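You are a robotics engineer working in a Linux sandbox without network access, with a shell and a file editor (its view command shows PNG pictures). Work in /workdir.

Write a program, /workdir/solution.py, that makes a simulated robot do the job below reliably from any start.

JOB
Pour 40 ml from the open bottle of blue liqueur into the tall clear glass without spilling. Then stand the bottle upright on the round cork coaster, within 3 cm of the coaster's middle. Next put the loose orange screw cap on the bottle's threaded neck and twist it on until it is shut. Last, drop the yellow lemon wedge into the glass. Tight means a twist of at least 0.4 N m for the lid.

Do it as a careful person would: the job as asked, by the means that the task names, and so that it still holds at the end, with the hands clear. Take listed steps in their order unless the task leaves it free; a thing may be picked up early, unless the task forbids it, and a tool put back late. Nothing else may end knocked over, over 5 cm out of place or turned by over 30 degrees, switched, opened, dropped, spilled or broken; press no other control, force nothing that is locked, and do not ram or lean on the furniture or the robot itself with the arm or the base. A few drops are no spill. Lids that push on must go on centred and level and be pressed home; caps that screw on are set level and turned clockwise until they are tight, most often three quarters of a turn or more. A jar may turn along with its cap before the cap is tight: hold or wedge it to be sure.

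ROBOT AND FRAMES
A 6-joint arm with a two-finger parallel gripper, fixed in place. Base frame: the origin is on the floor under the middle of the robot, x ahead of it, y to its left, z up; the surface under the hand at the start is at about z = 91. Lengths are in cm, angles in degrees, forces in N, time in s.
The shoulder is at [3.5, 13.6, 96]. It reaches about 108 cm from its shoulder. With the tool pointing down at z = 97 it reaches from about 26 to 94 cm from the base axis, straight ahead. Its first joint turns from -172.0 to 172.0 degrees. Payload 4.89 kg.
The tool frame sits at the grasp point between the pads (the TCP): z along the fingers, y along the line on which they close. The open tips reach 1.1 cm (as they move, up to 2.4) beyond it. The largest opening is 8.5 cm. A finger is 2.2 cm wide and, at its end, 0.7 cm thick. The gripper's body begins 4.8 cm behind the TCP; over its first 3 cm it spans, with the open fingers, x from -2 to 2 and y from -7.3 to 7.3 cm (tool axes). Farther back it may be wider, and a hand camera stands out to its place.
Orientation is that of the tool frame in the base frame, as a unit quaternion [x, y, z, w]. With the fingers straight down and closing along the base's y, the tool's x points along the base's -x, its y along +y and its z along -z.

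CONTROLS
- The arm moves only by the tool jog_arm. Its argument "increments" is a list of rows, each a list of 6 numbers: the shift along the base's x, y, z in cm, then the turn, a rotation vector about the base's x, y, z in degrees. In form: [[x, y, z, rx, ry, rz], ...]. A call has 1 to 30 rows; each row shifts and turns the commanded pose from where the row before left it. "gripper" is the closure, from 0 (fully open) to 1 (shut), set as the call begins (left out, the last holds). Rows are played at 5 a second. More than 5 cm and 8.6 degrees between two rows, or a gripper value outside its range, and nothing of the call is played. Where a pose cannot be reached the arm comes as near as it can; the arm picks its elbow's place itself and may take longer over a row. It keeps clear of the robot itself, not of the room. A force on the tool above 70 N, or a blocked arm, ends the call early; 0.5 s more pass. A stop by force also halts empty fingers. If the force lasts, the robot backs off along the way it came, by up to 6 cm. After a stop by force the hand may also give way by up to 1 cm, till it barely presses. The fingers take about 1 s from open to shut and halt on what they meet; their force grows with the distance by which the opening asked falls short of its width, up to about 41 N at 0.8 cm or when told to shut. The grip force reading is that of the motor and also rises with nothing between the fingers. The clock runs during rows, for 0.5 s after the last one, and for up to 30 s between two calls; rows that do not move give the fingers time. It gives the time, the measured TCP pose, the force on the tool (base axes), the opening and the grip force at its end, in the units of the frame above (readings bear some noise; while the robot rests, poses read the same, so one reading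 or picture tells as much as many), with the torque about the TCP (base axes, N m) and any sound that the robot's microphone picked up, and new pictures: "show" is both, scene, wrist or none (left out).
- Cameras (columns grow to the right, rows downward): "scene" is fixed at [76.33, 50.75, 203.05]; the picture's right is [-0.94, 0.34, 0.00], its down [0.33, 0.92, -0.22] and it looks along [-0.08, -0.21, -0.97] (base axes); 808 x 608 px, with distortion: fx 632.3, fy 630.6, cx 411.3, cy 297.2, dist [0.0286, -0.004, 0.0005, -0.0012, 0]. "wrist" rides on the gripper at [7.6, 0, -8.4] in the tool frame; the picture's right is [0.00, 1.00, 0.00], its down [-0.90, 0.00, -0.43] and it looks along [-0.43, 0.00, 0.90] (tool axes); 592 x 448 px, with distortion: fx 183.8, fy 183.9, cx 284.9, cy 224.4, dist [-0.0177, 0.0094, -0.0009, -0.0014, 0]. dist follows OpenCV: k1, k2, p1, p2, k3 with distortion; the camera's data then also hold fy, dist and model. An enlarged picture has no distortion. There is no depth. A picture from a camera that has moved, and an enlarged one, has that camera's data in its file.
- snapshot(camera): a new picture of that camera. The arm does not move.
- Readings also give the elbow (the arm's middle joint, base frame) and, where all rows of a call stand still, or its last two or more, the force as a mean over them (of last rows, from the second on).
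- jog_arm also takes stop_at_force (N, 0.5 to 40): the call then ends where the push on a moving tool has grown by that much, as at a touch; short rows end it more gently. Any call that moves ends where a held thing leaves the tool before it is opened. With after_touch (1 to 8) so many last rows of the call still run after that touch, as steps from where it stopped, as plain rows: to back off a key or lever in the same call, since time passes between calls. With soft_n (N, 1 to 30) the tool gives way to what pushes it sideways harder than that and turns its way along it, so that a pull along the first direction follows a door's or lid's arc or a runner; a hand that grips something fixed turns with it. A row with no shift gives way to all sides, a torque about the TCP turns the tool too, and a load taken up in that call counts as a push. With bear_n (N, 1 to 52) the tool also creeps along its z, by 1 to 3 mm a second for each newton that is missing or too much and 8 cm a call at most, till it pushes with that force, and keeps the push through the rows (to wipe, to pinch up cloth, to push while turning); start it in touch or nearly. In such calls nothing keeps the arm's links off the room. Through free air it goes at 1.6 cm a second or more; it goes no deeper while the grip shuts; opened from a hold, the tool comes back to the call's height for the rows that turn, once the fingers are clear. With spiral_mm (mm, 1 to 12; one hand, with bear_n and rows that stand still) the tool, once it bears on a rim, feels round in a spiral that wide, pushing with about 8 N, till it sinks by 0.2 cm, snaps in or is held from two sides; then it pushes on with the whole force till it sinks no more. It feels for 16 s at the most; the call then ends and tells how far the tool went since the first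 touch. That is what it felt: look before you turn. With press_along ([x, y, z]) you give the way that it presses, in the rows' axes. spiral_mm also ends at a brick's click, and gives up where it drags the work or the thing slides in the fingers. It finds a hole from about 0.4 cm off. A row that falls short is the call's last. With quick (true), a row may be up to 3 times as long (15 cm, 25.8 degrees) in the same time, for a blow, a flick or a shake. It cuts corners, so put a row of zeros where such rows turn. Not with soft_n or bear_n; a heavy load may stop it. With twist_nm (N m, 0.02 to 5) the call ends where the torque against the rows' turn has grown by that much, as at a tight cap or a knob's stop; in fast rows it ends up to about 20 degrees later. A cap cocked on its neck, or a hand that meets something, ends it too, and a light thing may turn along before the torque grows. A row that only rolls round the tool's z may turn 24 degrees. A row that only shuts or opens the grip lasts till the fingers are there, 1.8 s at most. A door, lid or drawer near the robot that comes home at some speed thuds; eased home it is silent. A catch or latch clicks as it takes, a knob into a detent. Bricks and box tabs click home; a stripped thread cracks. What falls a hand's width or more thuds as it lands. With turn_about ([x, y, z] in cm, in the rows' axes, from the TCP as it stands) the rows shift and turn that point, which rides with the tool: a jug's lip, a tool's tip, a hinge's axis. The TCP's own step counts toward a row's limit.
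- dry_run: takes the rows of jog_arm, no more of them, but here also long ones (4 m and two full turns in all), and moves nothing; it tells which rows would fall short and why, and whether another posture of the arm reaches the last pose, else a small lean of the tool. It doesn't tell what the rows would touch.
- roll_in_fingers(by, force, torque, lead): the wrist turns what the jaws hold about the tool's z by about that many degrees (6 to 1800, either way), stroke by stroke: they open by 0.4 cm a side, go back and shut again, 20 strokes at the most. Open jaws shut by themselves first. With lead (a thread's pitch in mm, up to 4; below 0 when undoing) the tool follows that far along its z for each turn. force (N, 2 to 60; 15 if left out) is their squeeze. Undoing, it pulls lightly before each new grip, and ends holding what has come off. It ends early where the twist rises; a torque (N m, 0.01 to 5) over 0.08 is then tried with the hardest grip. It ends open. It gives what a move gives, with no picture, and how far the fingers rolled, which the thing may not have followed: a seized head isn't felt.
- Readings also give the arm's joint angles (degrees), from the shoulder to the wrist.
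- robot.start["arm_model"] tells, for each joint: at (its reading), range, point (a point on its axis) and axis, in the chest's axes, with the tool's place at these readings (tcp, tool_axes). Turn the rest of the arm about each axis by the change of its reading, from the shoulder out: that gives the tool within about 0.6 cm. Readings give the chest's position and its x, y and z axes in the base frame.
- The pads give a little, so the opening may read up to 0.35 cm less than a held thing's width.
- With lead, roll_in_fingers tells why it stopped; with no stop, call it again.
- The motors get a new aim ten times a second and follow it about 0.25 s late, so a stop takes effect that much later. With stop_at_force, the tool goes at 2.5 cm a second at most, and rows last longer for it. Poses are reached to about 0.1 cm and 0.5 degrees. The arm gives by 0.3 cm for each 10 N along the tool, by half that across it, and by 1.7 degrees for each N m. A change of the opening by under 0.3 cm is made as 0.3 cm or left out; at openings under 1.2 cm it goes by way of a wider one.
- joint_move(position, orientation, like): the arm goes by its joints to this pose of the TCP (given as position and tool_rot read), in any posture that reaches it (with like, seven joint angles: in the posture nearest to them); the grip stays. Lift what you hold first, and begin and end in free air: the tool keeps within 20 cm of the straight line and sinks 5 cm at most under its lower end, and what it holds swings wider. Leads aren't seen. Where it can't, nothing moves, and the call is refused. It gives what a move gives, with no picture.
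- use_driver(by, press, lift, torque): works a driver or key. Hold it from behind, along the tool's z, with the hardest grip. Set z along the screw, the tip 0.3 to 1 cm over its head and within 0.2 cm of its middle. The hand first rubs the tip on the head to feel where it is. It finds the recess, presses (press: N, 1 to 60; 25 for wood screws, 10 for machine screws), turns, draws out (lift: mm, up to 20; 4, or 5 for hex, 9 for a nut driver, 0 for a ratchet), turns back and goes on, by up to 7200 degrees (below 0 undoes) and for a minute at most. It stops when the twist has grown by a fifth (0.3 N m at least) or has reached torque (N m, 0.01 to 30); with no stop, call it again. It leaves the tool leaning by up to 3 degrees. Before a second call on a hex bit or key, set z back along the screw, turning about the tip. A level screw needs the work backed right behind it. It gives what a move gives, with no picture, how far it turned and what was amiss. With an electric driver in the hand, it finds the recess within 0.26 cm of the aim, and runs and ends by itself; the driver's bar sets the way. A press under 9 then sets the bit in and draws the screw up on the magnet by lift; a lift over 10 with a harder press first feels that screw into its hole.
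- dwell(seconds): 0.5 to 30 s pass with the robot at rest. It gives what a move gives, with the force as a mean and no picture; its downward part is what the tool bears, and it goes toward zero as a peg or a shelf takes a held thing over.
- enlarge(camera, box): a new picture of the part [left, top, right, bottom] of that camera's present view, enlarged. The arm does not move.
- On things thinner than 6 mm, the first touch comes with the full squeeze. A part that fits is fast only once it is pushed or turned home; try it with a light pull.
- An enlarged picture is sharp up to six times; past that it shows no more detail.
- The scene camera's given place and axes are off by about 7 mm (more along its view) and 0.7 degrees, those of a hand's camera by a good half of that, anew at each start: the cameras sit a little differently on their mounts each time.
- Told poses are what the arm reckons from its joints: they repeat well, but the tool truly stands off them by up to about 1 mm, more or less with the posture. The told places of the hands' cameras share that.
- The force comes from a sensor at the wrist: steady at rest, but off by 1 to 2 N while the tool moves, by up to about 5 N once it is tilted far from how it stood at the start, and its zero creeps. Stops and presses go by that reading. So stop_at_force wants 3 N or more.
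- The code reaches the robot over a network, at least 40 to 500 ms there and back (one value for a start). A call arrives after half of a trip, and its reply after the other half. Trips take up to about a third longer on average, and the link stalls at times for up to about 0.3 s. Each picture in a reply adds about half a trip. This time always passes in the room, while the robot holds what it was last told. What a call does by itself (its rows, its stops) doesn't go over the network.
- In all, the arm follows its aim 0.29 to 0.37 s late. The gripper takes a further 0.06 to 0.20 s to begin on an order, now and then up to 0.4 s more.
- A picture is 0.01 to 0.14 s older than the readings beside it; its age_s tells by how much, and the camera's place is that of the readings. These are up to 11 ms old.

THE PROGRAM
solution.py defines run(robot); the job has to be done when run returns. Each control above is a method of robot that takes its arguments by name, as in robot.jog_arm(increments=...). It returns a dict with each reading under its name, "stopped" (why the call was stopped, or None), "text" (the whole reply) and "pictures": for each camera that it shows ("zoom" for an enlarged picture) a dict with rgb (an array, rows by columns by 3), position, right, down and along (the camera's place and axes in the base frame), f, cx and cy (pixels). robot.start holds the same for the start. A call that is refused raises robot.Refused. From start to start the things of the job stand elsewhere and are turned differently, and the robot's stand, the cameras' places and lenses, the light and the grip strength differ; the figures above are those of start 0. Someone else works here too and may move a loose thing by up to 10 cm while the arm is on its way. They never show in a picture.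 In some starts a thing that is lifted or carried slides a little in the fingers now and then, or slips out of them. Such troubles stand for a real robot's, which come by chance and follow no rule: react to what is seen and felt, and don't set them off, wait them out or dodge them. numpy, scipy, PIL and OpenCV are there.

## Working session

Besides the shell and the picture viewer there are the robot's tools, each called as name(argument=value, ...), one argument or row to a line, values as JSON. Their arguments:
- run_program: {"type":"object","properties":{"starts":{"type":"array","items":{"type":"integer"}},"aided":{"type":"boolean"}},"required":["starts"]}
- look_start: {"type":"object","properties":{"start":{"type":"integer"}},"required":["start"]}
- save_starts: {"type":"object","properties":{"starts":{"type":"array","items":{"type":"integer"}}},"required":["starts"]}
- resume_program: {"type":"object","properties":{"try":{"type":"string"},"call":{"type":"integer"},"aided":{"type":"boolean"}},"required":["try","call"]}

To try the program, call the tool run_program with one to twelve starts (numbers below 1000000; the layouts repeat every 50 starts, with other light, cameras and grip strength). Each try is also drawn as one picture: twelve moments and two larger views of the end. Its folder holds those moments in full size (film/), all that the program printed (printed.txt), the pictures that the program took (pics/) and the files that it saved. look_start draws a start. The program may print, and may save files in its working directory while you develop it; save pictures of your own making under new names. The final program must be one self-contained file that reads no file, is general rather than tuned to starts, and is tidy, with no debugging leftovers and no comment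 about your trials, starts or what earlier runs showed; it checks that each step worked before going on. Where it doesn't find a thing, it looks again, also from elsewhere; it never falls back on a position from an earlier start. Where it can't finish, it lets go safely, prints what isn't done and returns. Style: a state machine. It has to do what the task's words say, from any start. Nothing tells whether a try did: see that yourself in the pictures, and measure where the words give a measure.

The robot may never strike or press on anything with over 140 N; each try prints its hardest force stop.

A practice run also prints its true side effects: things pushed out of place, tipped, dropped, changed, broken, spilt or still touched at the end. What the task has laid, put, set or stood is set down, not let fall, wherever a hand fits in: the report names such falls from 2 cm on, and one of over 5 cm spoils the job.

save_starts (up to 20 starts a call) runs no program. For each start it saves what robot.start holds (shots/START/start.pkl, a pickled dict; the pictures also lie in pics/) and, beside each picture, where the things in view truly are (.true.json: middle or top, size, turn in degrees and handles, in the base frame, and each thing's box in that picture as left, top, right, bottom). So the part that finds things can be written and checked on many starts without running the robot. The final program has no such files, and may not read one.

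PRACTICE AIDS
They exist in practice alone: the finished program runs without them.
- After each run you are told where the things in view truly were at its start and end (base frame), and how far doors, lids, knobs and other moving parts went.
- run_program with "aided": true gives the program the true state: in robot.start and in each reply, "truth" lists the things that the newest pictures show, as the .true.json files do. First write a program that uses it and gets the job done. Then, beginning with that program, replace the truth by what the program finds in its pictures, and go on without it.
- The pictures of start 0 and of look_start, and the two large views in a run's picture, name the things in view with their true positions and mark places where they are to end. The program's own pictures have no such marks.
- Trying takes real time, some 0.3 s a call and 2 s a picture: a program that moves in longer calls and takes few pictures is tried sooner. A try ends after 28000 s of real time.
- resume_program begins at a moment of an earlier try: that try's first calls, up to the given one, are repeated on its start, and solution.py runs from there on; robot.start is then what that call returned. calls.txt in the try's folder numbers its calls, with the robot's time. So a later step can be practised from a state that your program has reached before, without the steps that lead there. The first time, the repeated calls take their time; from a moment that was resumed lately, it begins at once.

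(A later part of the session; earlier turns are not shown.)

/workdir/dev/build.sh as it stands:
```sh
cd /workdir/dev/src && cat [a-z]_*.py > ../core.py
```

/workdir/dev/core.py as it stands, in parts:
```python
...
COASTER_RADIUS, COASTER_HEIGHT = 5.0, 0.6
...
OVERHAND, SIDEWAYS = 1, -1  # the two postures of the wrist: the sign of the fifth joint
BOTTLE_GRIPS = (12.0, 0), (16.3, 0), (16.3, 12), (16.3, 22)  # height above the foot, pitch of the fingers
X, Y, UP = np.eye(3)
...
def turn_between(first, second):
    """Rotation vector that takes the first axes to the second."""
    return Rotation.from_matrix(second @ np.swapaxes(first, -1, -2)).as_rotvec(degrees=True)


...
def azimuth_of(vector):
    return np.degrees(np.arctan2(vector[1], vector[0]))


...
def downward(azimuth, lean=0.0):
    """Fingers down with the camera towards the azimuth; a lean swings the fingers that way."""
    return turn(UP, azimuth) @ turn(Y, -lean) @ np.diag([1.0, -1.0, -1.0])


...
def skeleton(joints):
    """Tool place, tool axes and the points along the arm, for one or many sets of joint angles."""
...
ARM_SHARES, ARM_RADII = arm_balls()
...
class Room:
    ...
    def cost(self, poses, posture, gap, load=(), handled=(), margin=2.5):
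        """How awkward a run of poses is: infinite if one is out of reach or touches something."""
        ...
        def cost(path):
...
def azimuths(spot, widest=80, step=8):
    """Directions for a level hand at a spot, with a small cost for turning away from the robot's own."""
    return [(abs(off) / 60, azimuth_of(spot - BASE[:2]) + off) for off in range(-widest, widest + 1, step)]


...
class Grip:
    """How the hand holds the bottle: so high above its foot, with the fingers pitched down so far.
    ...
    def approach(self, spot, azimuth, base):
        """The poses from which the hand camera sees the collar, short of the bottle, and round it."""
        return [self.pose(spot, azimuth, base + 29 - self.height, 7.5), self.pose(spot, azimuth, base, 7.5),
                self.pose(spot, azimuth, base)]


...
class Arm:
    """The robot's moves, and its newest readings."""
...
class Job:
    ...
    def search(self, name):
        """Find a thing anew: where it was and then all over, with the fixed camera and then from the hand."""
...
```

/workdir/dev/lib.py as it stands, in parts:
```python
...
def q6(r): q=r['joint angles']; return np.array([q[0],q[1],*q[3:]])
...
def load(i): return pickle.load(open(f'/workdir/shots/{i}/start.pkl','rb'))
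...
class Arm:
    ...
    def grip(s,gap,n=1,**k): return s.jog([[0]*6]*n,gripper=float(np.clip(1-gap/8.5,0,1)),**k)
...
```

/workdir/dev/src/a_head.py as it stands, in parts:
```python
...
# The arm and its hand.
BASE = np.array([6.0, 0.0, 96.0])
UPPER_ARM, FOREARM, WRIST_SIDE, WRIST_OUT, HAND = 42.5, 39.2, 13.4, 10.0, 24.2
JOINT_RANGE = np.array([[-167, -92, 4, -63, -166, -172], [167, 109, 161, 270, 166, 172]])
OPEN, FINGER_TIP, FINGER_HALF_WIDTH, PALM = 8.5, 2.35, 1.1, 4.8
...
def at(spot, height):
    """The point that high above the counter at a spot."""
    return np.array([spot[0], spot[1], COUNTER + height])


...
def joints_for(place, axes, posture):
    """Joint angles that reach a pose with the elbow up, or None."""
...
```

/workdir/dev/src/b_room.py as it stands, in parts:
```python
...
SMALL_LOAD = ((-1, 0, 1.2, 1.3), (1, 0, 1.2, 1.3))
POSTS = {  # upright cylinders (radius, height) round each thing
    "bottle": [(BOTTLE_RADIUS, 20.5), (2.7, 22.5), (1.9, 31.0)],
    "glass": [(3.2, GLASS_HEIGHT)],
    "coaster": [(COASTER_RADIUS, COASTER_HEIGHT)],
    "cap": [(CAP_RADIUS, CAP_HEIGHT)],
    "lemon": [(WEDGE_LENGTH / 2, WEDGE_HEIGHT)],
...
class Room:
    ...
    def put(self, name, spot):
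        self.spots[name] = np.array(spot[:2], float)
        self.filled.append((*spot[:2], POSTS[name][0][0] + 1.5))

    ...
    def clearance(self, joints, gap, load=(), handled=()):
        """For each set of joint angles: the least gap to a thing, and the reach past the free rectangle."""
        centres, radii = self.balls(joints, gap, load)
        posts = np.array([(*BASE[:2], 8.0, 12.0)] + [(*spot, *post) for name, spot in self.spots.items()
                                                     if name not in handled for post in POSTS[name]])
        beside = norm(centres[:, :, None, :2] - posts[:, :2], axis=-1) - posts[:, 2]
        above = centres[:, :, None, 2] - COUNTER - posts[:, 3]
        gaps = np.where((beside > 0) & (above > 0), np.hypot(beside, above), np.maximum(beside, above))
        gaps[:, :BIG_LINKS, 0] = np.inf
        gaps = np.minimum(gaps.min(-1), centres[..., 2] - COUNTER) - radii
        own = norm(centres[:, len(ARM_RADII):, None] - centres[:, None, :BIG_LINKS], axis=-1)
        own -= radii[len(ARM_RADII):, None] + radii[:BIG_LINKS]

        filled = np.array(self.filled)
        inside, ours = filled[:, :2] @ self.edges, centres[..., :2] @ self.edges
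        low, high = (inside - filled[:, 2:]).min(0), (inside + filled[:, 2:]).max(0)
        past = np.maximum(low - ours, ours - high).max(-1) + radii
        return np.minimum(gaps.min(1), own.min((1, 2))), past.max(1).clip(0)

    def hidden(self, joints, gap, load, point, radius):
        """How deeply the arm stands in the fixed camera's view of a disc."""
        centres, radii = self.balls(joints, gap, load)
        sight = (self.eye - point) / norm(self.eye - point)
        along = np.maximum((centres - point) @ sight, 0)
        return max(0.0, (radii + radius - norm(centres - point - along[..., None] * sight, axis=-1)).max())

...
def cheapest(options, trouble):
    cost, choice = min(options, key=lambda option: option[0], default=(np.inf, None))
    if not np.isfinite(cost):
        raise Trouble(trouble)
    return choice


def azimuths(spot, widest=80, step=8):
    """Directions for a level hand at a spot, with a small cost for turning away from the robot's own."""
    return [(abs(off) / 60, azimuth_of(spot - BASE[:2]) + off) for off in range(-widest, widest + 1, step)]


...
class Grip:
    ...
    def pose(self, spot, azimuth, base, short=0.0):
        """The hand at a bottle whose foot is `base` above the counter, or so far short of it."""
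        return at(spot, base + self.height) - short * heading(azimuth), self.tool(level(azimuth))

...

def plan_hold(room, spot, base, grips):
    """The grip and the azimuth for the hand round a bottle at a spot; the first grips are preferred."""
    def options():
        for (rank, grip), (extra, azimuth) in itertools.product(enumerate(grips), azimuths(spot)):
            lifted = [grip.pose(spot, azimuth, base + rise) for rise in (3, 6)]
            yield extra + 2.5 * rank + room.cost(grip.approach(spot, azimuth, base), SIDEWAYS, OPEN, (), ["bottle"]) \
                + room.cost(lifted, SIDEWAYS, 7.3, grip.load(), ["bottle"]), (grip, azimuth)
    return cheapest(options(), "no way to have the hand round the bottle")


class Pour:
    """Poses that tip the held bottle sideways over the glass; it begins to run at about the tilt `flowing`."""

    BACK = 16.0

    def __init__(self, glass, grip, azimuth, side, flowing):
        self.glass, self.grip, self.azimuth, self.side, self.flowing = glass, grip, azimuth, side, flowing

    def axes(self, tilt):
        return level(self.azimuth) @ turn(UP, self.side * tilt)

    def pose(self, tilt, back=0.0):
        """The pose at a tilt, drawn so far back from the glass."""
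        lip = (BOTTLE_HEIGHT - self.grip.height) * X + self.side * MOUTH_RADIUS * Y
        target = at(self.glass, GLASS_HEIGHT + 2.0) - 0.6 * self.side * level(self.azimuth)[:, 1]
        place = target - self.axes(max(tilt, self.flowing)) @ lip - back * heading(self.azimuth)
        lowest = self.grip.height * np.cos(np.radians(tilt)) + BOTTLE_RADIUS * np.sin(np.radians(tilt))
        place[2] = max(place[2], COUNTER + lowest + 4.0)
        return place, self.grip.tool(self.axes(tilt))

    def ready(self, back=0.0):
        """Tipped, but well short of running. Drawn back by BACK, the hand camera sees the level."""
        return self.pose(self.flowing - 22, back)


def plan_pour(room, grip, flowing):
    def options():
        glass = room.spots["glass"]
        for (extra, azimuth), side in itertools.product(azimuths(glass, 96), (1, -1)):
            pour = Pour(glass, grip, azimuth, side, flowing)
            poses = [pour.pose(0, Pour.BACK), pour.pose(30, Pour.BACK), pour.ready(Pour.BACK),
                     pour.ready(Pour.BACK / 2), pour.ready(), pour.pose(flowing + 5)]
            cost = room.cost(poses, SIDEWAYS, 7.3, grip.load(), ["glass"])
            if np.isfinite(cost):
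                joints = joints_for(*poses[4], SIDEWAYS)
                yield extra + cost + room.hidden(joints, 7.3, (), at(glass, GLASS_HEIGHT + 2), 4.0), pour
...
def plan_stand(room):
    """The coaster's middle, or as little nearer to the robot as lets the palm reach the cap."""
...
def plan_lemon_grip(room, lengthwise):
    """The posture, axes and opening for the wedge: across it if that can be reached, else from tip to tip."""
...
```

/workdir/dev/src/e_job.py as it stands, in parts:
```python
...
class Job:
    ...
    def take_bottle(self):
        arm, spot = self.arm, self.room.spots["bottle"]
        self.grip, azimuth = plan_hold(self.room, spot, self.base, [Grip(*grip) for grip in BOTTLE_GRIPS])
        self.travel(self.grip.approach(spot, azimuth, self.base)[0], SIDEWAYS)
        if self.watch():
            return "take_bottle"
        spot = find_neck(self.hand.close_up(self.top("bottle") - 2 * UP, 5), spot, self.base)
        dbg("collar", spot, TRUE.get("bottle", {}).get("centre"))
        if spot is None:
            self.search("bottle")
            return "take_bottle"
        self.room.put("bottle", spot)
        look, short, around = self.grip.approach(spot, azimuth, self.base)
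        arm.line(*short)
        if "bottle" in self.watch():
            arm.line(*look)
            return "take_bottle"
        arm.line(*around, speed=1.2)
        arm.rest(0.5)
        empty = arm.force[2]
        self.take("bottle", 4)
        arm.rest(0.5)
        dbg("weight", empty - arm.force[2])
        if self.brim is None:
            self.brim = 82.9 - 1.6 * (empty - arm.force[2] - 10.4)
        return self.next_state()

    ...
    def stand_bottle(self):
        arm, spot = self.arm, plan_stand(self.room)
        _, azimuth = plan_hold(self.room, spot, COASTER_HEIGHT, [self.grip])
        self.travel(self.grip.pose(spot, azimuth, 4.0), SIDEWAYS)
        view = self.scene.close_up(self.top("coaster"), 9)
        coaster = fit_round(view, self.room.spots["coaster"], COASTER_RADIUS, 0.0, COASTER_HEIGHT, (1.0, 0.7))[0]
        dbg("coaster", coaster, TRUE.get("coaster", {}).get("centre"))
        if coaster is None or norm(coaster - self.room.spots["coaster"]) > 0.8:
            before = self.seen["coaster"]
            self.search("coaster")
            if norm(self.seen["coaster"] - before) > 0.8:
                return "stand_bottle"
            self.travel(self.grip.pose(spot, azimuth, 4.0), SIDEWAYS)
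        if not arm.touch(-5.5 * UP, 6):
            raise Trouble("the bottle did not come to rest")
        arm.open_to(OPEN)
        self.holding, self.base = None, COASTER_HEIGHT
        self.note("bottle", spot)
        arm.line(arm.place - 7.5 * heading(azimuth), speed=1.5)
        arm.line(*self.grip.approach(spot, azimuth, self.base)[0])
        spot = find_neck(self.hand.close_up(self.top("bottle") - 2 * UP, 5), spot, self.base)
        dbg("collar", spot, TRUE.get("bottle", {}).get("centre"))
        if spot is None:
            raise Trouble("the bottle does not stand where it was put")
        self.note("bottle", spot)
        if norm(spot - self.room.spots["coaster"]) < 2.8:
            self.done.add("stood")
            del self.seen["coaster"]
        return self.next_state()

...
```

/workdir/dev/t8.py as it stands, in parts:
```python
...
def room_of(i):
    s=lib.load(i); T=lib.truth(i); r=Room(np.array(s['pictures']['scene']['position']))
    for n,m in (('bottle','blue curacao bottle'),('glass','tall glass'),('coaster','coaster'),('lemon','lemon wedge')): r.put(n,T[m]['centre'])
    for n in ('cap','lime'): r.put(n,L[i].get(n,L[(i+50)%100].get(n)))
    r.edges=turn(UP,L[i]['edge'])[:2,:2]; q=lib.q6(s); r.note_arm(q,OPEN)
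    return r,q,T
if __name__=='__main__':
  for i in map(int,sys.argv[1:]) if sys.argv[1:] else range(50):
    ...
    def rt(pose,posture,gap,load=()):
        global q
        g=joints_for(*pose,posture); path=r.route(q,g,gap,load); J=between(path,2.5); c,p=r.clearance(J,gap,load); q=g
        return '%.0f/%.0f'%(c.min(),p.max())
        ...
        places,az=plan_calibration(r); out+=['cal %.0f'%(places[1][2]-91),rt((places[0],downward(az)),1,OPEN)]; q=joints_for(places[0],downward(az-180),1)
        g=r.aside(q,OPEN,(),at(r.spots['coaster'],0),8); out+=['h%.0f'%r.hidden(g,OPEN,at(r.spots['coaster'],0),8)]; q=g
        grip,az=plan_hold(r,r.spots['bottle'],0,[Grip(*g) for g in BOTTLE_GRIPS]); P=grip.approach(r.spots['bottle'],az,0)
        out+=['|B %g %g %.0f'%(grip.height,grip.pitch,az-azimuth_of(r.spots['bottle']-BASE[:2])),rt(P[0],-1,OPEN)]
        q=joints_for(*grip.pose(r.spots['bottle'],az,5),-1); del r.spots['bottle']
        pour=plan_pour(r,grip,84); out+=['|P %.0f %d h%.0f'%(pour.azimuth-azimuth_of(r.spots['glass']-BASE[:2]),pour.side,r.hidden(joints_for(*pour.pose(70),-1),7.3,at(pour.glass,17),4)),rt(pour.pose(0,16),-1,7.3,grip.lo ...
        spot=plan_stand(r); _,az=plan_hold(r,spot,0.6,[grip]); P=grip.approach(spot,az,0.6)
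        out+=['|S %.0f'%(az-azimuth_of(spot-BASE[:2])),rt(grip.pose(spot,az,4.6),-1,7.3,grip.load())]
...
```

View /workdir/dev/m.jpg

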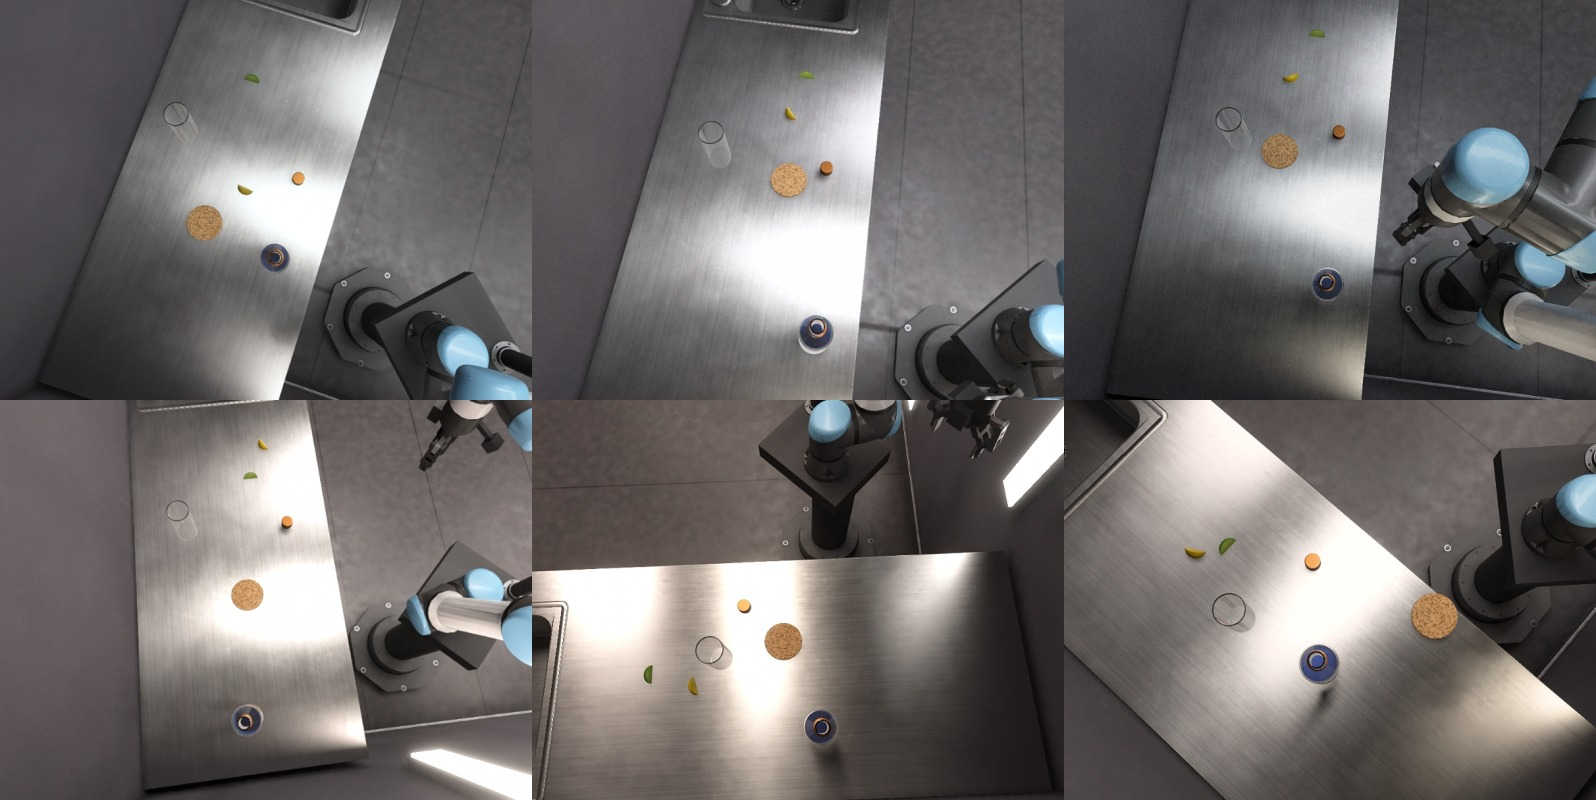

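```bash
cd /workdir/dev; cat > p1.py <<'E'
import sys,re; sys.path.insert(0,'/workdir/dev')
from core import *
def run(robot):
    arm=Arm(robot); f=open('log.txt','w')
    def dry(path):
        P,A,_=skeleton(path); P=np.vstack([arm.place,P]); A=np.array([arm.axes,*A])
        rows=np.hstack([np.diff(P,axis=0),turn_between(A[:-1],A[1:])])
        t=robot.dry_run(increments=rows.tolist())['text']
        m=re.search(r'\(row (\d+): ([^;]*); short by ([\d.]+)',t)
        return (int(m.group(1))-1,m.group(2),m.group(3)) if m else None
    q0=arm.joints.copy(); print('start',q0,file=f)
    for bend in (80,130):
      out=[]
      for swing in (-170,-150,-120,-90,20,25,30,35,40,50,60,70,80,90,100,110,120,130):
        s0=0 if -100<swing<95 else 20
        a=np.array([swing,s0,bend,70,90,0.]); m=np.array([q0[0],s0+5,bend,70,90,0.]); path=[(q0+m)/2,m]+list(np.linspace(m,a,5)[1:])
        for s in range(2,49,2): path.append([swing,s0-s,bend,70,90,0])
        r=dry(np.array(path))
        out.append((swing,None if r is None else (float(path[r[0]][0]),float(path[r[0]][1]),r[1][-10:],r[2])))
      print(bend,out,file=f)
E
```

```text
(no output)
```

run_program(
  starts=[4,30],
  aided=true,
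)

```text
start 4: the program ran to its end; ended at 10 s after 36 calls; force stops 0; side effects: none; picture: runs/036_start4/film.png
truly, at the start (base frame, cm): blue curacao bottle middle [47.6, 31.2, 105.9], turned 5.0 degrees; tall glass middle [91.5, 37.2, 98.5], turned 91.0 degrees; coaster middle [65.0, 44.1, 91.3], turned -9.0 degrees; lemon wedge middle [68.3, 30.2, 91.9], turned 37.0 degrees
truly, at the end (base frame, cm): blue curacao bottle middle [47.6, 31.2, 105.9], turned 5.0 degrees; tall glass middle [91.5, 37.2, 98.5], turned 91.0 degrees; coaster middle [65.0, 44.1, 91.3], turned -9.0 degrees; lemon wedge middle [68.3, 30.2, 91.9], turned 37.0 degrees

start 30: the program ran to its end; ended at 2 s after 36 calls; force stops 0; side effects: none; picture: runs/036_start30/film.png
truly, at the start (base frame, cm): blue curacao bottle middle [70.3, 53.9, 105.9], turned 128.0 degrees; tall glass middle [74.9, 23.8, 98.5], turned -165.0 degrees; coaster middle [60.6, 32.6, 91.3], turned -19.0 degrees; lemon wedge middle [85.1, 23.4, 91.9], turned -118.0 degrees
truly, at the end (base frame, cm): blue curacao bottle middle [70.3, 53.9, 105.9], turned 128.0 degrees; tall glass middle [74.9, 23.8, 98.5], turned -165.0 degrees; coaster middle [60.6, 32.6, 91.3], turned -19.0 degrees; lemon wedge middle [85.1, 23.4, 91.9], turned -118.0 degrees
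```

```bash
cd /workdir; cat $(ls -d runs/* | tail -2 | sed 's,$,/log.txt,'); cd dev; python - <<'E'
import lib,numpy as np
print([int(lib.q6(lib.load(i))[0]) for i in range(50)])
print([int(lib.q6(lib.load(i))[1]) for i in range(50)])
E
```

```text
start [ 58.3 -13.2  74.6  61.5  90.   58.3]
80 [(-170, (-112.92500000000003, 21.25, "bot's body", '4.6')), (-150, (-150.0, 20.0, "bot's body", '35.5')), (-120, (-120.0, 20.0, "bot's body", '10.2')), (-90, (-90.0, -10.0, "bot's body", '0.3')), (20, (20.0, -42.0, "bot's body", '0.5')), (25, (25.0, -42.0, "bot's body", '0.9')), (30, (30.0, -30.0, "bot's body", '0.5')), (35, (35.0, -22.0, "bot's body", '0.4')), (40, (40.0, -20.0, "bot's body", '1.0')), (50, (50.0, -18.0, "bot's body", '1.3')), (60, (60.0, -18.0, "bot's body", '1.9')), (70, (70.0, -18.0, "bot's body", '1.1')), (80, (80.0, -14.0, "bot's body", '0.7')), (90, (90.0, -12.0, "bot's body", '1.4')), (100, (100.0, -8.0, "bot's body", '0.8')), (110, (110.0, -4.0, "bot's body", '0.7')), (120, (120.0, 0.0, "bot's body", '0.8')), (130, (130.0, 4.0, "bot's body", '1.1'))]
130 [(-170, (-112.92500000000003, 21.25, "bot's body", '1.4')), (-150, (-150.0, 20.0, "bot's body", '12.6')), (-120, (-120.0, 20.0, "bot's body", '3.4')), (-90, None), (20, None), (25, None), (30, (30.0, -32.0, "bot's body", '0.3')), (35, (35.0, -24.0, "bot's body", '0.7')), (40, (40.0, -20.0, "bot's body", '0.3')), (50, (50.0, -18.0, "bot's body", '0.4')), (60, (60.0, -18.0, "bot's body", '0.6')), (70, (70.0, -18.0, "bot's body", '0.3')), (80, (80.0, -16.0, "bot's body", '0.7')), (90, (90.0, -12.0, "bot's body", '0.4')), (100, (100.0, -10.0, "bot's body", '0.8')), (110, (110.0, -6.0, "bot's body", '0.7')), (120, (120.0, -2.0, "bot's body", '0.8')), (130, (130.0, 4.0, "bot's body", '0.3'))]
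start [ 50.8 -14.1  75.3  61.2  90.   50.8]
80 [(-170, (-114.80000000000003, 21.25, "bot's body", '6.3')), (-150, (-150.0, 20.0, "bot's body", '36.0')), (-120, (-120.0, 20.0, "bot's body", '10.4')), (-90, (-90.0, -10.0, "bot's body", '0.4')), (20, (20.0, -42.0, "bot's body", '1.1')), (25, (25.0, -42.0, "bot's body", '1.4')), (30, (30.0, -30.0, "bot's body", '0.4')), (35, (35.0, -22.0, "bot's body", '0.3')), (40, (40.0, -20.0, "bot's body", '1.0')), (50, (50.0, -18.0, "bot's body", '1.3')), (60, (60.0, -18.0, "bot's body", '1.9')), (70, (70.0, -18.0, "bot's body", '1.0')), (80, (80.0, -14.0, "bot's body", '0.5')), (90, (90.0, -12.0, "bot's body", '1.4')), (100, (100.0, -8.0, "bot's body", '0.7')), (110, (110.0, -4.0, "bot's body", '0.7')), (120, (120.0, 0.0, "bot's body", '0.8')), (130, (130.0, 4.0, "bot's body", '1.0'))]
130 [(-170, (-114.80000000000003, 21.25, "bot's body", '2.1')), (-150, (-150.0, 20.0, "bot's body", '12.7')), (-120, (-120.0, 20.0, "bot's body", '3.5')), (-90, None), (20, None), (25, None), (30, (30.0, -32.0, "bot's body", '0.3')), (35, (35.0, -24.0, "bot's body", '0.6')), (40, (40.0, -20.0, "bot's body", '0.3')), (50, (50.0, -18.0, "bot's body", '0.4')), (60, (60.0, -18.0, "bot's body", '0.5')), (70, (70.0, -18.0, "bot's body", '0.3')), (80, (80.0, -16.0, "bot's body", '0.7')), (90, (90.0, -12.0, "bot's body", '0.4')), (100, (100.0, -10.0, "bot's body", '0.7')), (110, (110.0, -6.0, "bot's body", '0.7')), (120, (120.0, -2.0, "bot's body", '0.7')), (130, (130.0, 4.0, "bot's body", '0.3'))]
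[10, 32, -3, -5, 50, 12, 17, -17, -18, 56, -10, 55, -49, 20, -8, 33, 22, 58, -19, -21, -49, -29, -7, 17, 28, 48, 10, -45, 56, -49, 58, 48, 23, 49, -31, -29, -19, -27, 20, 32, -27, 42, -22, -30, -31, 51, 12, 59, 50, 58]
[-11, -16, -15, -18, -14, -12, -15, -18, -18, -13, -18, -13, -15, -12, -18, -16, -16, -13, -12, -18, -15, -19, -16, -17, -16, -11, -17, -18, -13, -18, -13, -14, -15, -10, -14, -17, -17, -19, -17, -16, -19, -11, -19, -8, -17, -9, -15, -6, -14, -13]
```

```bash
cd /workdir/dev; python - <<'E'
from core import *
np.set_printoptions(precision=1,suppress=True,linewidth=200)
L=[(25,-41),(30,-29.5),(35,-21.3),(40,-18.7),(50,-16.3),(60,-15.7),(70,-16.5),(80,-13),(90,-10.2),(100,-7),(110,-3),(120,1),(130,5.3),(-90,-9.5)]
J=np.array([[a,b,80,70,90,0] for a,b in L]); C=ARM_SHARES@skeleton(J)[2]
def g(v): return (norm(C[...,:2]-v[:2],axis=-1)-ARM_RADII).min(1)-v[2]
for x0 in ([-15,-10,2],[-10,-15,2],[-20,-20,5]):
    r=least_squares(g,x0,loss='soft_l1',f_scale=0.5); print(r.x,r.fun)
E
```

```text
[ -6.3 -21.    7.2] [ 1.1 -0.7 -0.6 -0.3  0.   0.2 -0.   0.4 -0.2 -0.1  0.6  0.7 -0.6 -0. ]
[ -6.3 -21.    7.2] [ 1.1 -0.7 -0.6 -0.3  0.   0.2 -0.   0.4 -0.2 -0.1  0.6  0.7 -0.6 -0. ]
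[ -6.3 -21.    7.2] [ 1.1 -0.7 -0.6 -0.3  0.   0.2 -0.   0.4 -0.2 -0.1  0.6  0.7 -0.6 -0. ]
```

```bash
cd /workdir/dev; python - <<'E'
import re
p='src/a_head.py'; s=open(p).read()
s=s.replace("BASE = np.array([6.0, 0.0, 96.0])\n","BASE = np.array([6.0, 0.0, 96.0])\nSTAND = [(6.0, 0.0, 8.0, 12.0), (-6.3, -21.0, 8.0, 150.0)]  # its foot and the mast behind it: x, y, radius, height\n")
open(p,'w').write(s)
p='src/b_room.py'; s=open(p).read()
s=s.replace("""        posts = np.array([(*BASE[:2], 8.0, 12.0)] + [(*spot, *post) for name, spot in self.spots.items()
                                                     if name not in handled for post in POSTS[name]])
""","""        posts = np.array(STAND + [(*spot, *post) for name, spot in self.spots.items() if name not in handled
                                  for post in POSTS[name]])
""")
open(p,'w').write(s)
s=open('t8.py').read()
s=s.replace("r.hidden(g,OPEN,at(","r.hidden(g,OPEN,(),at(").replace("r.hidden(joints_for(*pour.pose(70),-1),7.3,at(","r.hidden(joints_for(*pour.ready(),-1),7.3,(),at(")
s=s.replace("c,p=r.clearance(J,gap,load); q=g","c,p=r.clearance(J,gap,load); q=g; PATHS.append((i,len(out),path))").replace("if __name__=='__main__':","PATHS=[]\nif __name__=='__main__':")
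s=s.replace("q=joints_for(*grip.pose(r.spots['bottle'],az,5),-1);","PATHS.append((i,'grip',[joints_for(*p,-1) for p in P])); q=joints_for(*grip.pose(r.spots['bottle'],az,5),-1);")
s=s.replace("        spot=plan_stand(r);","        PATHS.append((i,'pour',[joints_for(*p,-1) for p in [pour.pose(a,16) for a in (0,20,40,62)]+[pour.pose(a) for a in (62,75,89)]]))\n        spot=plan_stand(r);")
s+="  pickle.dump(PATHS,open('/workdir/dev/paths.pkl','wb'))\n"
open('t8.py','w').write(s)
E
sh build.sh; time python t8.py
```

```text
0 cal 7 6/0 h0 |B 12 0 0 4/0 |P 0 -1 h0 4/0 |S 0 4/0 |C 1 0 320 3/0 2/0 |L 1 4.5 43 2/0 |D 1 80 2/0 t3
1 cal 7 1/0 h0 |B 12 0 0 4/0 |P 0 1 h0 4/0 |S 0 4/0 |C 1 0 320 3/0 1/0 |L 1 4.5 15 2/0 |D 1 75 4/0 t3
2 cal 7 7/0 h0 |B 12 0 0 4/0 |P 8 1 h0 4/0 |S 0 4/0 |C 1 0 320 3/0 1/0 |L 1 4.5 0 2/0 |D 1 70 4/0 t3
3 cal 7 7/0 h0 |B 12 0 0 4/0 |P 0 -1 h0 4/0 |S -8 4/0 |C 1 0 320 3/0 1/0 |L 1 4.5 0 2/0 |D 1 70 2/0 t4
4 cal 11 1/0 h0 |B 12 0 -40 3/0 |P -24 -1 h0 4/0 |S 0 4/0 |C 1 -10 160 4/0 1/0 |L 1 4.5 0 2/0 |D 1 70 4/0 t3
5 cal 7 6/0 h0 |B 12 0 8 4/1 |P -16 1 h0 4/0 |S 0 4/0 |C 1 0 320 3/1 1/1 |L 1 4.5 0 2/0 |D 1 70 4/0 t3
6 cal 7 4/0 h0 |B 12 0 8 3/0 |P 0 -1 h0 2/0 |S -8 2/0 |C 1 0 320 3/0 1/0 |L 1 4.5 0 2/0 |D 1 70 4/0 t3
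7 cal 7 5/0 h0 |B 12 0 -24 3/0 |P 32 1 h0 3/0 |S 0 4/0 |C 1 -10 160 4/0 1/0 |L 1 7 54 3/0 TROUBLE no way to hold the wedge over the glass t2
8 cal 18 7/0 h0 |B 16.3 12 80 4/0 |P -8 -1 h0 4/0 |S 0 4/0 |C 1 0 320 4/0 2/0 |L 1 4.5 15 2/0 |D 1 75 4/0 t4
9 cal 7 1/0 h0 |B 12 0 0 2/0 |P 0 -1 h0 3/0 |S 0 3/0 |C 1 -10 160 3/0 1/0 |L 1 4.5 15 2/0 |D 1 65 3/0 t2
10 cal 7 7/0 h0 |B 12 0 -32 2/1 |P 24 1 h0 2/0 |S 0 2/0 |C 1 0 320 4/0 1/0 |L 1 4.5 0 2/2 |D 1 70 3/2 t3
11 cal 7 1/0 h0 |B 12 0 0 3/0 |P 0 -1 h0 2/0 |S -40 2/0 |C 1 0 320 1/0 2/0 |L 1 4.5 0 2/0 |D 1 70 4/0 t4
12 cal 7 7/0 h0 |B 12 0 0 5/0 |P 0 1 h0 4/0 |S -40 4/0 |C 1 10 320 3/0 1/0 |L 1 4.5 15 2/0 |D 1 75 2/0 t4
13 cal 7 4/0 h0 |B 16.3 12 80 5/0 |P 0 -1 h0 3/0 |S 0 3/0 |C 1 0 320 4/0 1/0 |L 1 4.5 0 2/0 |D 1 70 3/2 t3
14 cal 7 6/0 h0 |B 12 0 0 4/0 |P 0 -1 h0 2/0 |S 0 2/0 |C 1 0 320 4/0 2/0 |L 1 4.5 0 2/0 |D 1 70 4/0 t3
15 cal 7 1/0 h0 |B 12 0 8 4/0 |P 24 1 h0 4/0 |S -16 4/0 |C 1 -10 320 3/0 1/0 |L 1 4.5 0 2/1 |D 1 70 2/1 t4
16 cal 7 3/0 h0 |B 16.3 12 72 5/0 |P 0 -1 h0 4/0 |S -40 4/0 |C 1 0 320 2/0 1/0 |L 1 4.5 0 2/3 |D 1 70 3/3 t4
17 cal 11 1/0 h0 |B 12 0 0 3/0 |P 0 -1 h0 2/0 |S 0 2/0 |C 1 -20 120 3/0 1/0 |L 1 4.5 0 2/0 |D 1 70 4/0 t3
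18 cal 7 3/0 h0 |B 12 0 -16 4/0 |P -16 1 h0 2/8 TROUBLE no way to have the hand round the bottle t1
19 cal 7 7/0 h0 |B 12 0 0 4/0 |P 0 1 h0 4/0 |S -40 4/0 |C 1 -10 320 1/0 1/0 |L 1 4.5 0 2/0 |D 1 70 4/0 t4
20 cal 7 5/0 h0 |B 16.3 22 -8 5/0 |P -8 1 h0 1/0 |S 0 4/0 |C 1 -10 160 4/0 1/0 |L 1 4.5 15 2/0 |D 1 75 4/0 t2
21 cal 7 6/0 h0 |B 12 0 8 4/0 |P 0 -1 h0 3/0 |S 0 3/0 |C 1 0 320 4/0 1/0 |L 1 4.5 15 2/0 |D 1 75 4/0 t3
22 cal 7 6/0 h0 |B 12 0 -40 2/0 |P 24 1 h0 4/0 |S 0 4/0 |C 1 -20 100 4/0 1/0 |L 1 4.5 22 2/0 |D 1 72 3/0 t2
23 cal 7 4/0 h0 |B 12 0 0 3/0 |P 0 -1 h0 2/0 |S -40 2/0 |C 1 10 320 1/0 1/0 |L 1 4.5 15 2/0 |D 1 75 3/0 t4
24 cal 7 2/0 h0 |B 12 0 0 4/1 |P 0 -1 h0 4/0 |S 0 4/0 |C 1 0 320 4/0 1/0 |L 1 4.5 15 2/0 |D 1 75 4/0 t3
25 cal 7 2/0 h0 |B 12 0 0 4/0 |P -16 -1 h0 4/0 |S -48 4/0 |C 1 0 320 3/0 1/0 |L 1 4.5 15 2/0 |D 1 75 5/0 t4
26 cal 7 5/0 h0 |B 12 0 0 5/0 |P 0 -1 h0 4/0 |S -24 4/0 |C 1 -10 320 2/0 1/0 |L 1 4.5 15 2/0 |D 1 75 3/0 t3
27 cal 7 7/0 h0 |B 12 0 0 4/0 |P -40 -1 h0 2/0 |S 0 2/0 |C 1 0 320 4/0 2/0 |L 1 4.5 0 2/0 |D 1 70 4/0 t3
28 cal 7 1/0 h0 |B 12 0 0 4/0 |P -8 -1 h0 4/0 |S 0 4/0 |C 1 -20 120 4/0 1/0 |L 1 4.5 15 2/2 |D 1 75 3/2 t2
29 cal 7 7/0 h0 |B 12 0 -24 0/0 |P -16 -1 h0 4/0 |S 0 4/0 |C 1 0 320 3/0 1/0 |L 1 4.5 30 2/0 |D 1 70 2/0 t3
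30 cal 7 1/0 h0 |B 12 0 0 4/0 |P 0 1 h0 4/0 |S 0 4/0 |C 1 0 320 4/0 1/0 |L 1 4.5 8 1/1 |D 1 70 2/0 t3
31 cal 7 1/0 h0 |B 12 0 0 4/0 |P 24 1 h0 4/0 |S -40 4/0 |C 1 0 320 0/0 1/0 |L 1 4.5 43 2/3 |D 1 71 2/3 t3
32 cal 7 3/0 h0 |B 12 0 0 6/0 |P 0 1 h0 4/0 |S 0 4/0 |C 1 0 320 4/0 1/0 |L 1 4.5 0 2/0 |D 1 70 3/0 t3
33 cal 18 3/0 h0 |B 16.3 12 72 4/0 |P 72 1 h0 4/0 |S -32 4/0 |C 1 0 320 4/0 1/0 |L 1 4.5 15 2/0 |D 1 75 6/0 t4
34 cal 7 7/0 h0 |B 12 0 0 4/0 |P -16 -1 h0 4/0 |S -40 4/0 |C 1 0 320 4/0 1/0 |L 1 4.5 0 2/0 |D 1 70 4/0 t3
35 cal 7 6/0 h0 |B 12 0 0 4/0 |P 0 -1 h0 4/0 |S 0 4/0 |C 1 0 320 4/0 1/0 |L 1 4.5 0 2/0 |D 1 70 4/0 t3
36 cal 7 7/0 h0 |B 12 0 0 4/0 |P -8 1 h0 4/0 |S -32 4/0 |C 1 0 320 3/0 1/0 |L 1 4.5 0 2/0 |D 1 70 4/0 t3
37 cal 7 6/0 h0 |B 12 0 0 4/0 |P 0 -1 h0 4/0 |S -40 3/0 |C 1 0 320 4/0 1/0 |L 1 4.5 15 2/0 |D 1 75 4/0 t4
38 cal 7 3/0 h0 |B 12 0 0 3/0 |P 0 -1 h0 4/0 |S -32 4/0 |C 1 0 320 4/0 1/0 |L 1 4.5 0 2/3 |D 1 70 3/3 t4
39 cal 7 1/0 h0 |B 12 0 0 5/1 |P -8 -1 h0 4/0 |S 0 4/0 |C 1 0 320 4/1 1/1 |L 1 4.5 0 2/0 |D 1 70 4/0 t3
40 cal 11 7/0 h0 |B 12 0 -8 2/0 |P -24 -1 h0 3/0 |S 0 3/0 |C 1 0 320 3/0 1/0 |L 1 4.5 0 2/0 |D 1 70 4/0 t3
41 cal 7 3/0 h0 |B 12 0 0 4/0 |P -24 -1 h0 2/0 TROUBLE no way to have the hand round the bottle t1
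42 cal 7 7/0 h0 |B 12 0 0 4/0 |P -24 -1 h0 4/0 |S -40 4/0 |C 1 -10 320 2/0 1/0 |L 1 4.5 15 2/0 |D 1 75 4/0 t3
43 cal 7 6/0 h0 |B 12 0 0 4/1 |P 16 1 h0 4/0 |S 0 4/0 |C 1 0 320 4/0 2/0 |L 1 4.5 0 2/3 |D 1 70 4/3 t3
44 cal 7 7/0 h0 |B 12 0 0 4/0 |P 0 1 h0 4/0 |S -40 4/0 |C 1 -10 320 1/0 1/0 |L 1 4.5 0 2/0 |D 1 70 4/0 t3
45 cal 7 4/0 h0 |B 12 0 0 4/0 |P 0 -1 h0 4/0 TROUBLE no way to have the hand round the bottle t1
46 cal 7 5/0 h0 |B 16.3 12 80 4/0 |P -40 -1 h0 4/0 |S 0 4/0 |C 1 0 320 3/0 2/0 |L 1 4.5 0 2/0 |D 1 70 4/0 t4
47 cal 7 6/0 h0 |B 12 0 0 4/0 |P 0 1 h0 4/0 |S 0 4/0 |C 1 0 320 3/0 1/0 |L 1 4.5 30 2/0 |D 1 70 4/0 t4
48 cal 7 1/0 h0 |B 12 0 0 5/0 |P 32 1 h0 4/0 |S 0 4/0 |C 1 -20 120 4/0 1/0 |L 1 4.5 0 2/0 |D 1 70 4/0 t2
49 cal 7 1/0 h0 |B 12 0 0 3/0 |P 0 -1 h0 4/0 |S 0 4/0 |C 1 -10 120 3/0 1/0 |L 1 4.5 0 2/3 |D 1 70 4/3 t3
real	2m36.028s
user	2m35.913s
sys	0m0.162s
```

```bash
cd /workdir/dev; cat > s1.py <<'E'
from t8 import *
for i in (18,41,45,4,11,25,7,22,8):
    r,q,T=room_of(i); print(i,{k:v.round().tolist() for k,v in r.spots.items()},L[i]['edge'])
    for what,spot,base in (('pick',r.spots['bottle'],0),('stand',r.spots['coaster'],0.6)):
        for g in BOTTLE_GRIPS:
            grip=Grip(*g); o=[]
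            for extra,az in azimuths(spot,112):
                c=r.cost(grip.approach(spot,az,base),SIDEWAYS,OPEN,(),['bottle','coaster']); c2=r.cost(grip.approach(spot,az,base)[1:],SIDEWAYS,OPEN,(),['bottle','coaster'])
                o.append(('%d'%min(c,9) if np.isfinite(c) else ',' if np.isfinite(c2) else '.'))
            print('  %-5s %-10s'%(what,g),''.join(o[:14])+'['+o[14]+']'+''.join(o[15:]))
E
python s1.py
```

```text
18 {'bottle': [49.0, 57.0], 'glass': [40.0, 27.0], 'coaster': [26.0, 36.0], 'lemon': [74.0, -13.0], 'cap': [57.0, 15.0], 'lime': [77.0, 1.0]} 45.00000000000001
  pick  (12.0, 0)  .......9997000[0]....99........
  pick  (16.3, 0)  .......9997000[0]....99........
  pick  (16.3, 12) ......99998000[0]02357,.999....
  pick  (16.3, 22) ......,9997000[0]00013,.99,....
  stand (12.0, 0)  ........,,....[.]..............
  stand (16.3, 0)  ........,.....[.]..............
  stand (16.3, 12) .......,9,....[.].....545...9..
  stand (16.3, 22) .......,99....[.].......1221000
41 {'bottle': [64.0, 31.0], 'glass': [80.0, 19.0], 'coaster': [39.0, 21.0], 'lemon': [90.0, 4.0], 'cap': [64.0, 8.0], 'lime': [83.0, 3.0]} 46.0
  pick  (12.0, 0)  .......6200000[0]00379.........
  pick  (16.3, 0)  .......6200000[0]00379.........
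  pick  (16.3, 12) ......94100000[0]00258..8679...
  pick  (16.3, 22) ......,1000000[0]0002,...689...
  stand (12.0, 0)  ........,,....[.]..............
  stand (16.3, 0)  ........,.....[.]..............
  stand (16.3, 12) ........7,....[.].....310000...
  stand (16.3, 22) .......,2,.9..[.]......00000000
45 {'bottle': [76.0, 41.0], 'glass': [89.0, 46.0], 'coaster': [37.0, 23.0], 'lemon': [58.0, 24.0], 'cap': [60.0, 12.0], 'lime': [92.0, 8.0]} 46.0
  pick  (12.0, 0)  .......4000000[0]0003799.......
  pick  (16.3, 0)  .......4000000[0]0003799.......
  pick  (16.3, 12) .......6000000[0]00025,........
  pick  (16.3, 22) .......,100000[0]0000,.........
  stand (12.0, 0)  ........,,....[.]..............
  stand (16.3, 0)  ........,.....[.]..............
  stand (16.3, 12) ........9.....[.].....310000...
  stand (16.3, 22) .......,5,....[.]......00000000
4 {'bottle': [48.0, 31.0], 'glass': [92.0, 37.0], 'coaster': [65.0, 44.0], 'lemon': [68.0, 30.0], 'cap': [64.0, 15.0], 'lime': [97.0, 13.0]} 45.00000000000001
  pick  (12.0, 0)  .......9401,19[9]999...........
  pick  (16.3, 0)  .......9401,39[9]999...........
  pick  (16.3, 12) .......9200,26[9]758,...530000.
  pick  (16.3, 22) .......5000002[4]114,....100000
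  stand (12.0, 0)  .......5100000[0]000489........
  stand (16.3, 0)  .......5100000[0]000489........
  stand (16.3, 12) ......94000000[0]00036,.878....
  stand (16.3, 22) ......,1000000[0]00013,.5,,....
11 {'bottle': [58.0, 48.0], 'glass': [74.0, 32.0], 'coaster': [46.0, 28.0], 'lemon': [66.0, 8.0], 'cap': [61.0, 18.0], 'lime': [89.0, 4.0]} 45.00000000000001
  pick  (12.0, 0)  .......9100000[0]001599........
  pick  (16.3, 0)  .......9100000[0]001599........
  pick  (16.3, 12) ......99000000[0]00047,........
  pick  (16.3, 22) ......,5000000[0]00013,.57.....
  stand (12.0, 0)  ........40,,39[9]99............
  stand (16.3, 0)  ........40,.39[9]99............
  stand (16.3, 12) .......6302.08[9]97,...6420000.
  stand (16.3, 22) .......3000603[5]03,....2000000
25 {'bottle': [51.0, 46.0], 'glass': [89.0, 9.0], 'coaster': [43.0, 25.0], 'lemon': [85.0, -22.0], 'cap': [64.0, 15.0], 'lime': [92.0, 0.0]} 45.00000000000001
  pick  (12.0, 0)  .......9940000[0]00389.........
  pick  (16.3, 0)  .......9940000[0]00389.........
  pick  (16.3, 12) ......99940000[0]00268..87689,.
  pick  (16.3, 22) ......,9930000[0]0002,...5899..
  stand (12.0, 0)  ........5,,.9.[.]..............
  stand (16.3, 0)  ........5,..9.[.]..............
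  stand (16.3, 12) .......940..9.[.]......530000..
  stand (16.3, 22) .......810,.9.[.].,.....1000000
7 {'bottle': [57.0, 17.0], 'glass': [103.0, 23.0], 'coaster': [78.0, 13.0], 'lemon': [96.0, 17.0], 'cap': [68.0, 18.0], 'lime': [98.0, 2.0]} 45.00000000000001
  pick  (12.0, 0)  .......7300069[9]9899..........
  pick  (16.3, 0)  .......7300069[9]9899..........
  pick  (16.3, 12) .......5200037[7]2379...631002.
  pick  (16.3, 22) .......2000002[2]003,....100035
  stand (12.0, 0)  .......5100000[0]000589........
  stand (16.3, 0)  .......5100000[0]000589........
  stand (16.3, 12) ......94000000[0]00036,.999....
  stand (16.3, 22) ......,1000000[0]00013,.9,,....
22 {'bottle': [43.0, 33.0], 'glass': [98.0, 38.0], 'coaster': [82.0, 29.0], 'lemon': [97.0, 23.0], 'cap': [61.0, 11.0], 'lime': [93.0, 9.0]} 45.00000000000001
  pick  (12.0, 0)  ........90,,99[9]999...........
  pick  (16.3, 0)  ........90,.99[9]999...........
  pick  (16.3, 12) .......9902.99[9]98,....420000.
  pick  (16.3, 22) .......9500,56[9]63,,...2000000
  stand (12.0, 0)  .......4000000[0]0003699.......
  stand (16.3, 0)  .......4000000[0]0003699.......
  stand (16.3, 12) .......,000000[0]00025,........
  stand (16.3, 22) .......,200000[0]0000,.........
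8 {'bottle': [41.0, 26.0], 'glass': [85.0, 24.0], 'coaster': [58.0, 35.0], 'lemon': [94.0, 0.0], 'cap': [61.0, 11.0], 'lime': [90.0, -4.0]} 46.0
  pick  (12.0, 0)  ........6,,...[.]..............
  pick  (16.3, 0)  ........6,....[.]..............
  pick  (16.3, 12) .......961....[.]......420000..
  pick  (16.3, 22) .......910..9.[.].......0000000
  stand (12.0, 0)  .......6200000[0]00489.........
  stand (16.3, 0)  .......6200000[0]00489.........
  stand (16.3, 12) ......,5100000[0]00368..75300..
  stand (16.3, 22) ......,2000000[0]0003,...3102..
```

```bash
cd /workdir/dev; python - <<'E'
p='src/b_room.py'; s=open(p).read()
a=s.index("def plan_hold("); b=s.index("class Pour:")
s=s[:a]+'''def hold_options(room, spot, base, grip):
    """Costs and azimuths for the hand round a bottle at a spot."""
    for extra, azimuth in azimuths(spot):
        lifted = [grip.pose(spot, azimuth, base + rise) for rise in (3, 6)]
        yield extra + room.cost(grip.approach(spot, azimuth, base), SIDEWAYS, OPEN, (), ["bottle"]) \\
            + room.cost(lifted, SIDEWAYS, 7.3, grip.load(), ["bottle"]), azimuth


def plan_bottle_grip(room, base):
    """The grip and the azimuth to take the bottle with, such that it can also be stood on the coaster."""
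    def options():
        for rank, (height, pitch) in enumerate(BOTTLE_GRIPS):
            grip = Grip(height, pitch)
            taking, azimuth = min(hold_options(room, room.spots["bottle"], base, grip))
            standing, _ = min(hold_options(room, plan_stand(room), COASTER_HEIGHT, grip))
            yield 2.5 * rank + taking + min(standing, 1000), (grip, azimuth)
    return cheapest(options(), "no way to have the hand round the bottle")


'''+s[b:]
s=s.replace("def azimuths(spot, widest=80, step=8):","def azimuths(spot):").replace("range(-widest, widest + 1, step)]","range(-96, 97, 8)]").replace("azimuths(glass, 96)","azimuths(glass)")
open(p,'w').write(s)
p='src/e_job.py'; s=open(p).read()
s=s.replace("plan_hold(self.room, spot, self.base, [Grip(*grip) for grip in BOTTLE_GRIPS])","plan_bottle_grip(self.room, self.base)")
s=s.replace("_, azimuth = plan_hold(self.room, spot, COASTER_HEIGHT, [self.grip])",'azimuth = cheapest(hold_options(self.room, spot, COASTER_HEIGHT, self.grip), "the coaster is out of reach")')
open(p,'w').write(s)
s=open('t8.py').read()
s=s.replace("plan_hold(r,r.spots['bottle'],0,[Grip(*g) for g in BOTTLE_GRIPS])","plan_bottle_grip(r,0)").replace("_,az=plan_hold(r,spot,0.6,[grip])","az=cheapest(hold_options(r,spot,0.6,grip),'stand')")
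open('t8.py','w').write(s)
E
sh build.sh; python t8.py 18 41 45; cat > s1.py <<'E'
from t8 import *
r,q,T=room_of(7); r.put('bottle',plan_stand(r)); del r.spots['cap']; print(T['lemon wedge'])
post,axes,gap=plan_lemon_grip(r,T['lemon wedge']['yaw']); print(post,axes,gap); del r.spots['lemon']
glass=r.spots['glass']
for posture in (1,-1):
  for lean in range(-90,91,10):
    o=''
    for off in range(-170,181,10):
        ax=downward(azimuth_of(glass-BASE[:2])+off,lean); place=at(glass,17)-ax@[0,0,1.5]
        j=joints_for(place,ax,posture); j2=joints_for(place+5*UP,ax,posture)
        if j is None or j2 is None: o+=' . '; continue
        o+='%2d '%np.clip(r.clearance(np.array([j,j2]),4.5,SMALL_LOAD)[0].min(),-9,9)
    if o.strip(' .'): print(posture,'%3d'%lean,o)
E
python s1.py
```

```text
18 cal 7 3/0 h0 |B 16.3 22 0 6/0 |P -32 1 h0 3/15 |S 96 2/15 |C 1 0 320 4/0 1/0 |L 1 4.5 15 2/2 |D 1 75 4/2 t3
41 cal 7 3/0 h0 |B 16.3 12 0 5/0 |P -24 -1 h0 1/0 |S 72 1/0 |C 1 0 320 4/0 1/0 |L 1 4.5 15 2/0 |D 1 75 4/0 t4
45 cal 7 4/0 h0 |B 16.3 12 0 4/0 |P 0 -1 h0 4/0 |S 64 4/0 |C 1 0 320 4/0 1/0 |L 1 4.5 0 2/0 |D 1 60 2/0 t5
{'name': 'lemon wedge', 'centre': [96.0, 17.4, 91.9], 'size': [4.8, 2.1, 1.8], 'yaw': -26.0, 'tilt': 0, 'foot_top_z': [91.0, 92.8], 'box': [405, 206, 417, 222]}
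1 [[ 0.3  0.9  0.4]
 [ 0.5 -0.4  0.7]
 [ 0.8  0.  -0.6]] 7.0
1 -90 -8 -4  0  0  .  .  .  .  .  .  .  .  .  .  .  .  .  .  .  .  .  .  .  .  .  .  .  .  .  .  . -2 -5 -7 -8 -6 
1 -80 -9 -5 -1  0  0  .  .  .  .  .  .  .  .  .  .  .  .  .  .  .  .  .  .  .  .  .  .  .  .  .  . -2 -5 -8 -7 -6 
1 -70 -8 -6 -2  0  0  .  .  .  .  .  .  .  .  .  .  .  .  .  .  .  .  .  .  .  .  .  .  .  .  .  . -3 -6 -7 -7 -6 
1 -60 -7 -6 -3  0  0  .  .  .  .  .  .  .  .  .  .  .  .  .  .  .  .  .  .  .  .  .  .  .  .  .  . -3 -5 -6 -6 -6 
1 -50 -6 -6 -3  0  .  .  .  .  .  .  .  .  .  .  .  .  .  .  .  .  .  .  .  .  .  .  .  .  .  .  .  . -5 -4 -6 -6 
1 -40 -4 -4  .  .  .  .  .  .  .  .  .  .  .  .  .  .  .  .  .  .  .  .  .  .  .  .  .  .  .  .  .  .  . -3 -5 -5 
1  40  .  .  .  .  .  .  .  .  .  .  .  .  .  .  . -3  .  . -4 -4  .  .  .  .  .  .  .  .  .  .  .  .  .  .  .  . 
1  50  .  .  .  .  .  .  .  .  .  .  .  .  .  . -5 -4  .  . -6 -6 -3  0  .  .  .  .  .  .  .  .  .  .  .  .  .  . 
1  60  .  .  .  .  .  .  .  .  .  .  .  .  . -3 -5 -6  .  . -7 -6 -3  0  0  .  .  .  .  .  .  .  .  .  .  .  .  . 
1  70  .  .  .  .  .  .  .  .  .  .  .  .  . -3 -6  .  .  . -8 -6 -2  0  0  .  .  .  .  .  .  .  .  .  .  .  .  . 
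1  80  .  .  .  .  .  .  .  .  .  .  .  .  . -2  .  .  .  .  .  . -1  0  0  .  .  .  .  .  .  .  .  .  .  .  .  . 
-1  80  .  .  .  .  .  .  .  .  .  .  .  .  .  .  .  .  . -4  .  .  .  .  .  .  .  .  .  .  .  .  .  .  .  .  .  . 
-1  90  .  .  .  .  .  .  .  .  .  .  .  .  .  .  . -5 -6 -5 -8 -4  .  .  .  .  .  .  .  .  .  .  .  .  .  .  .  . 
```

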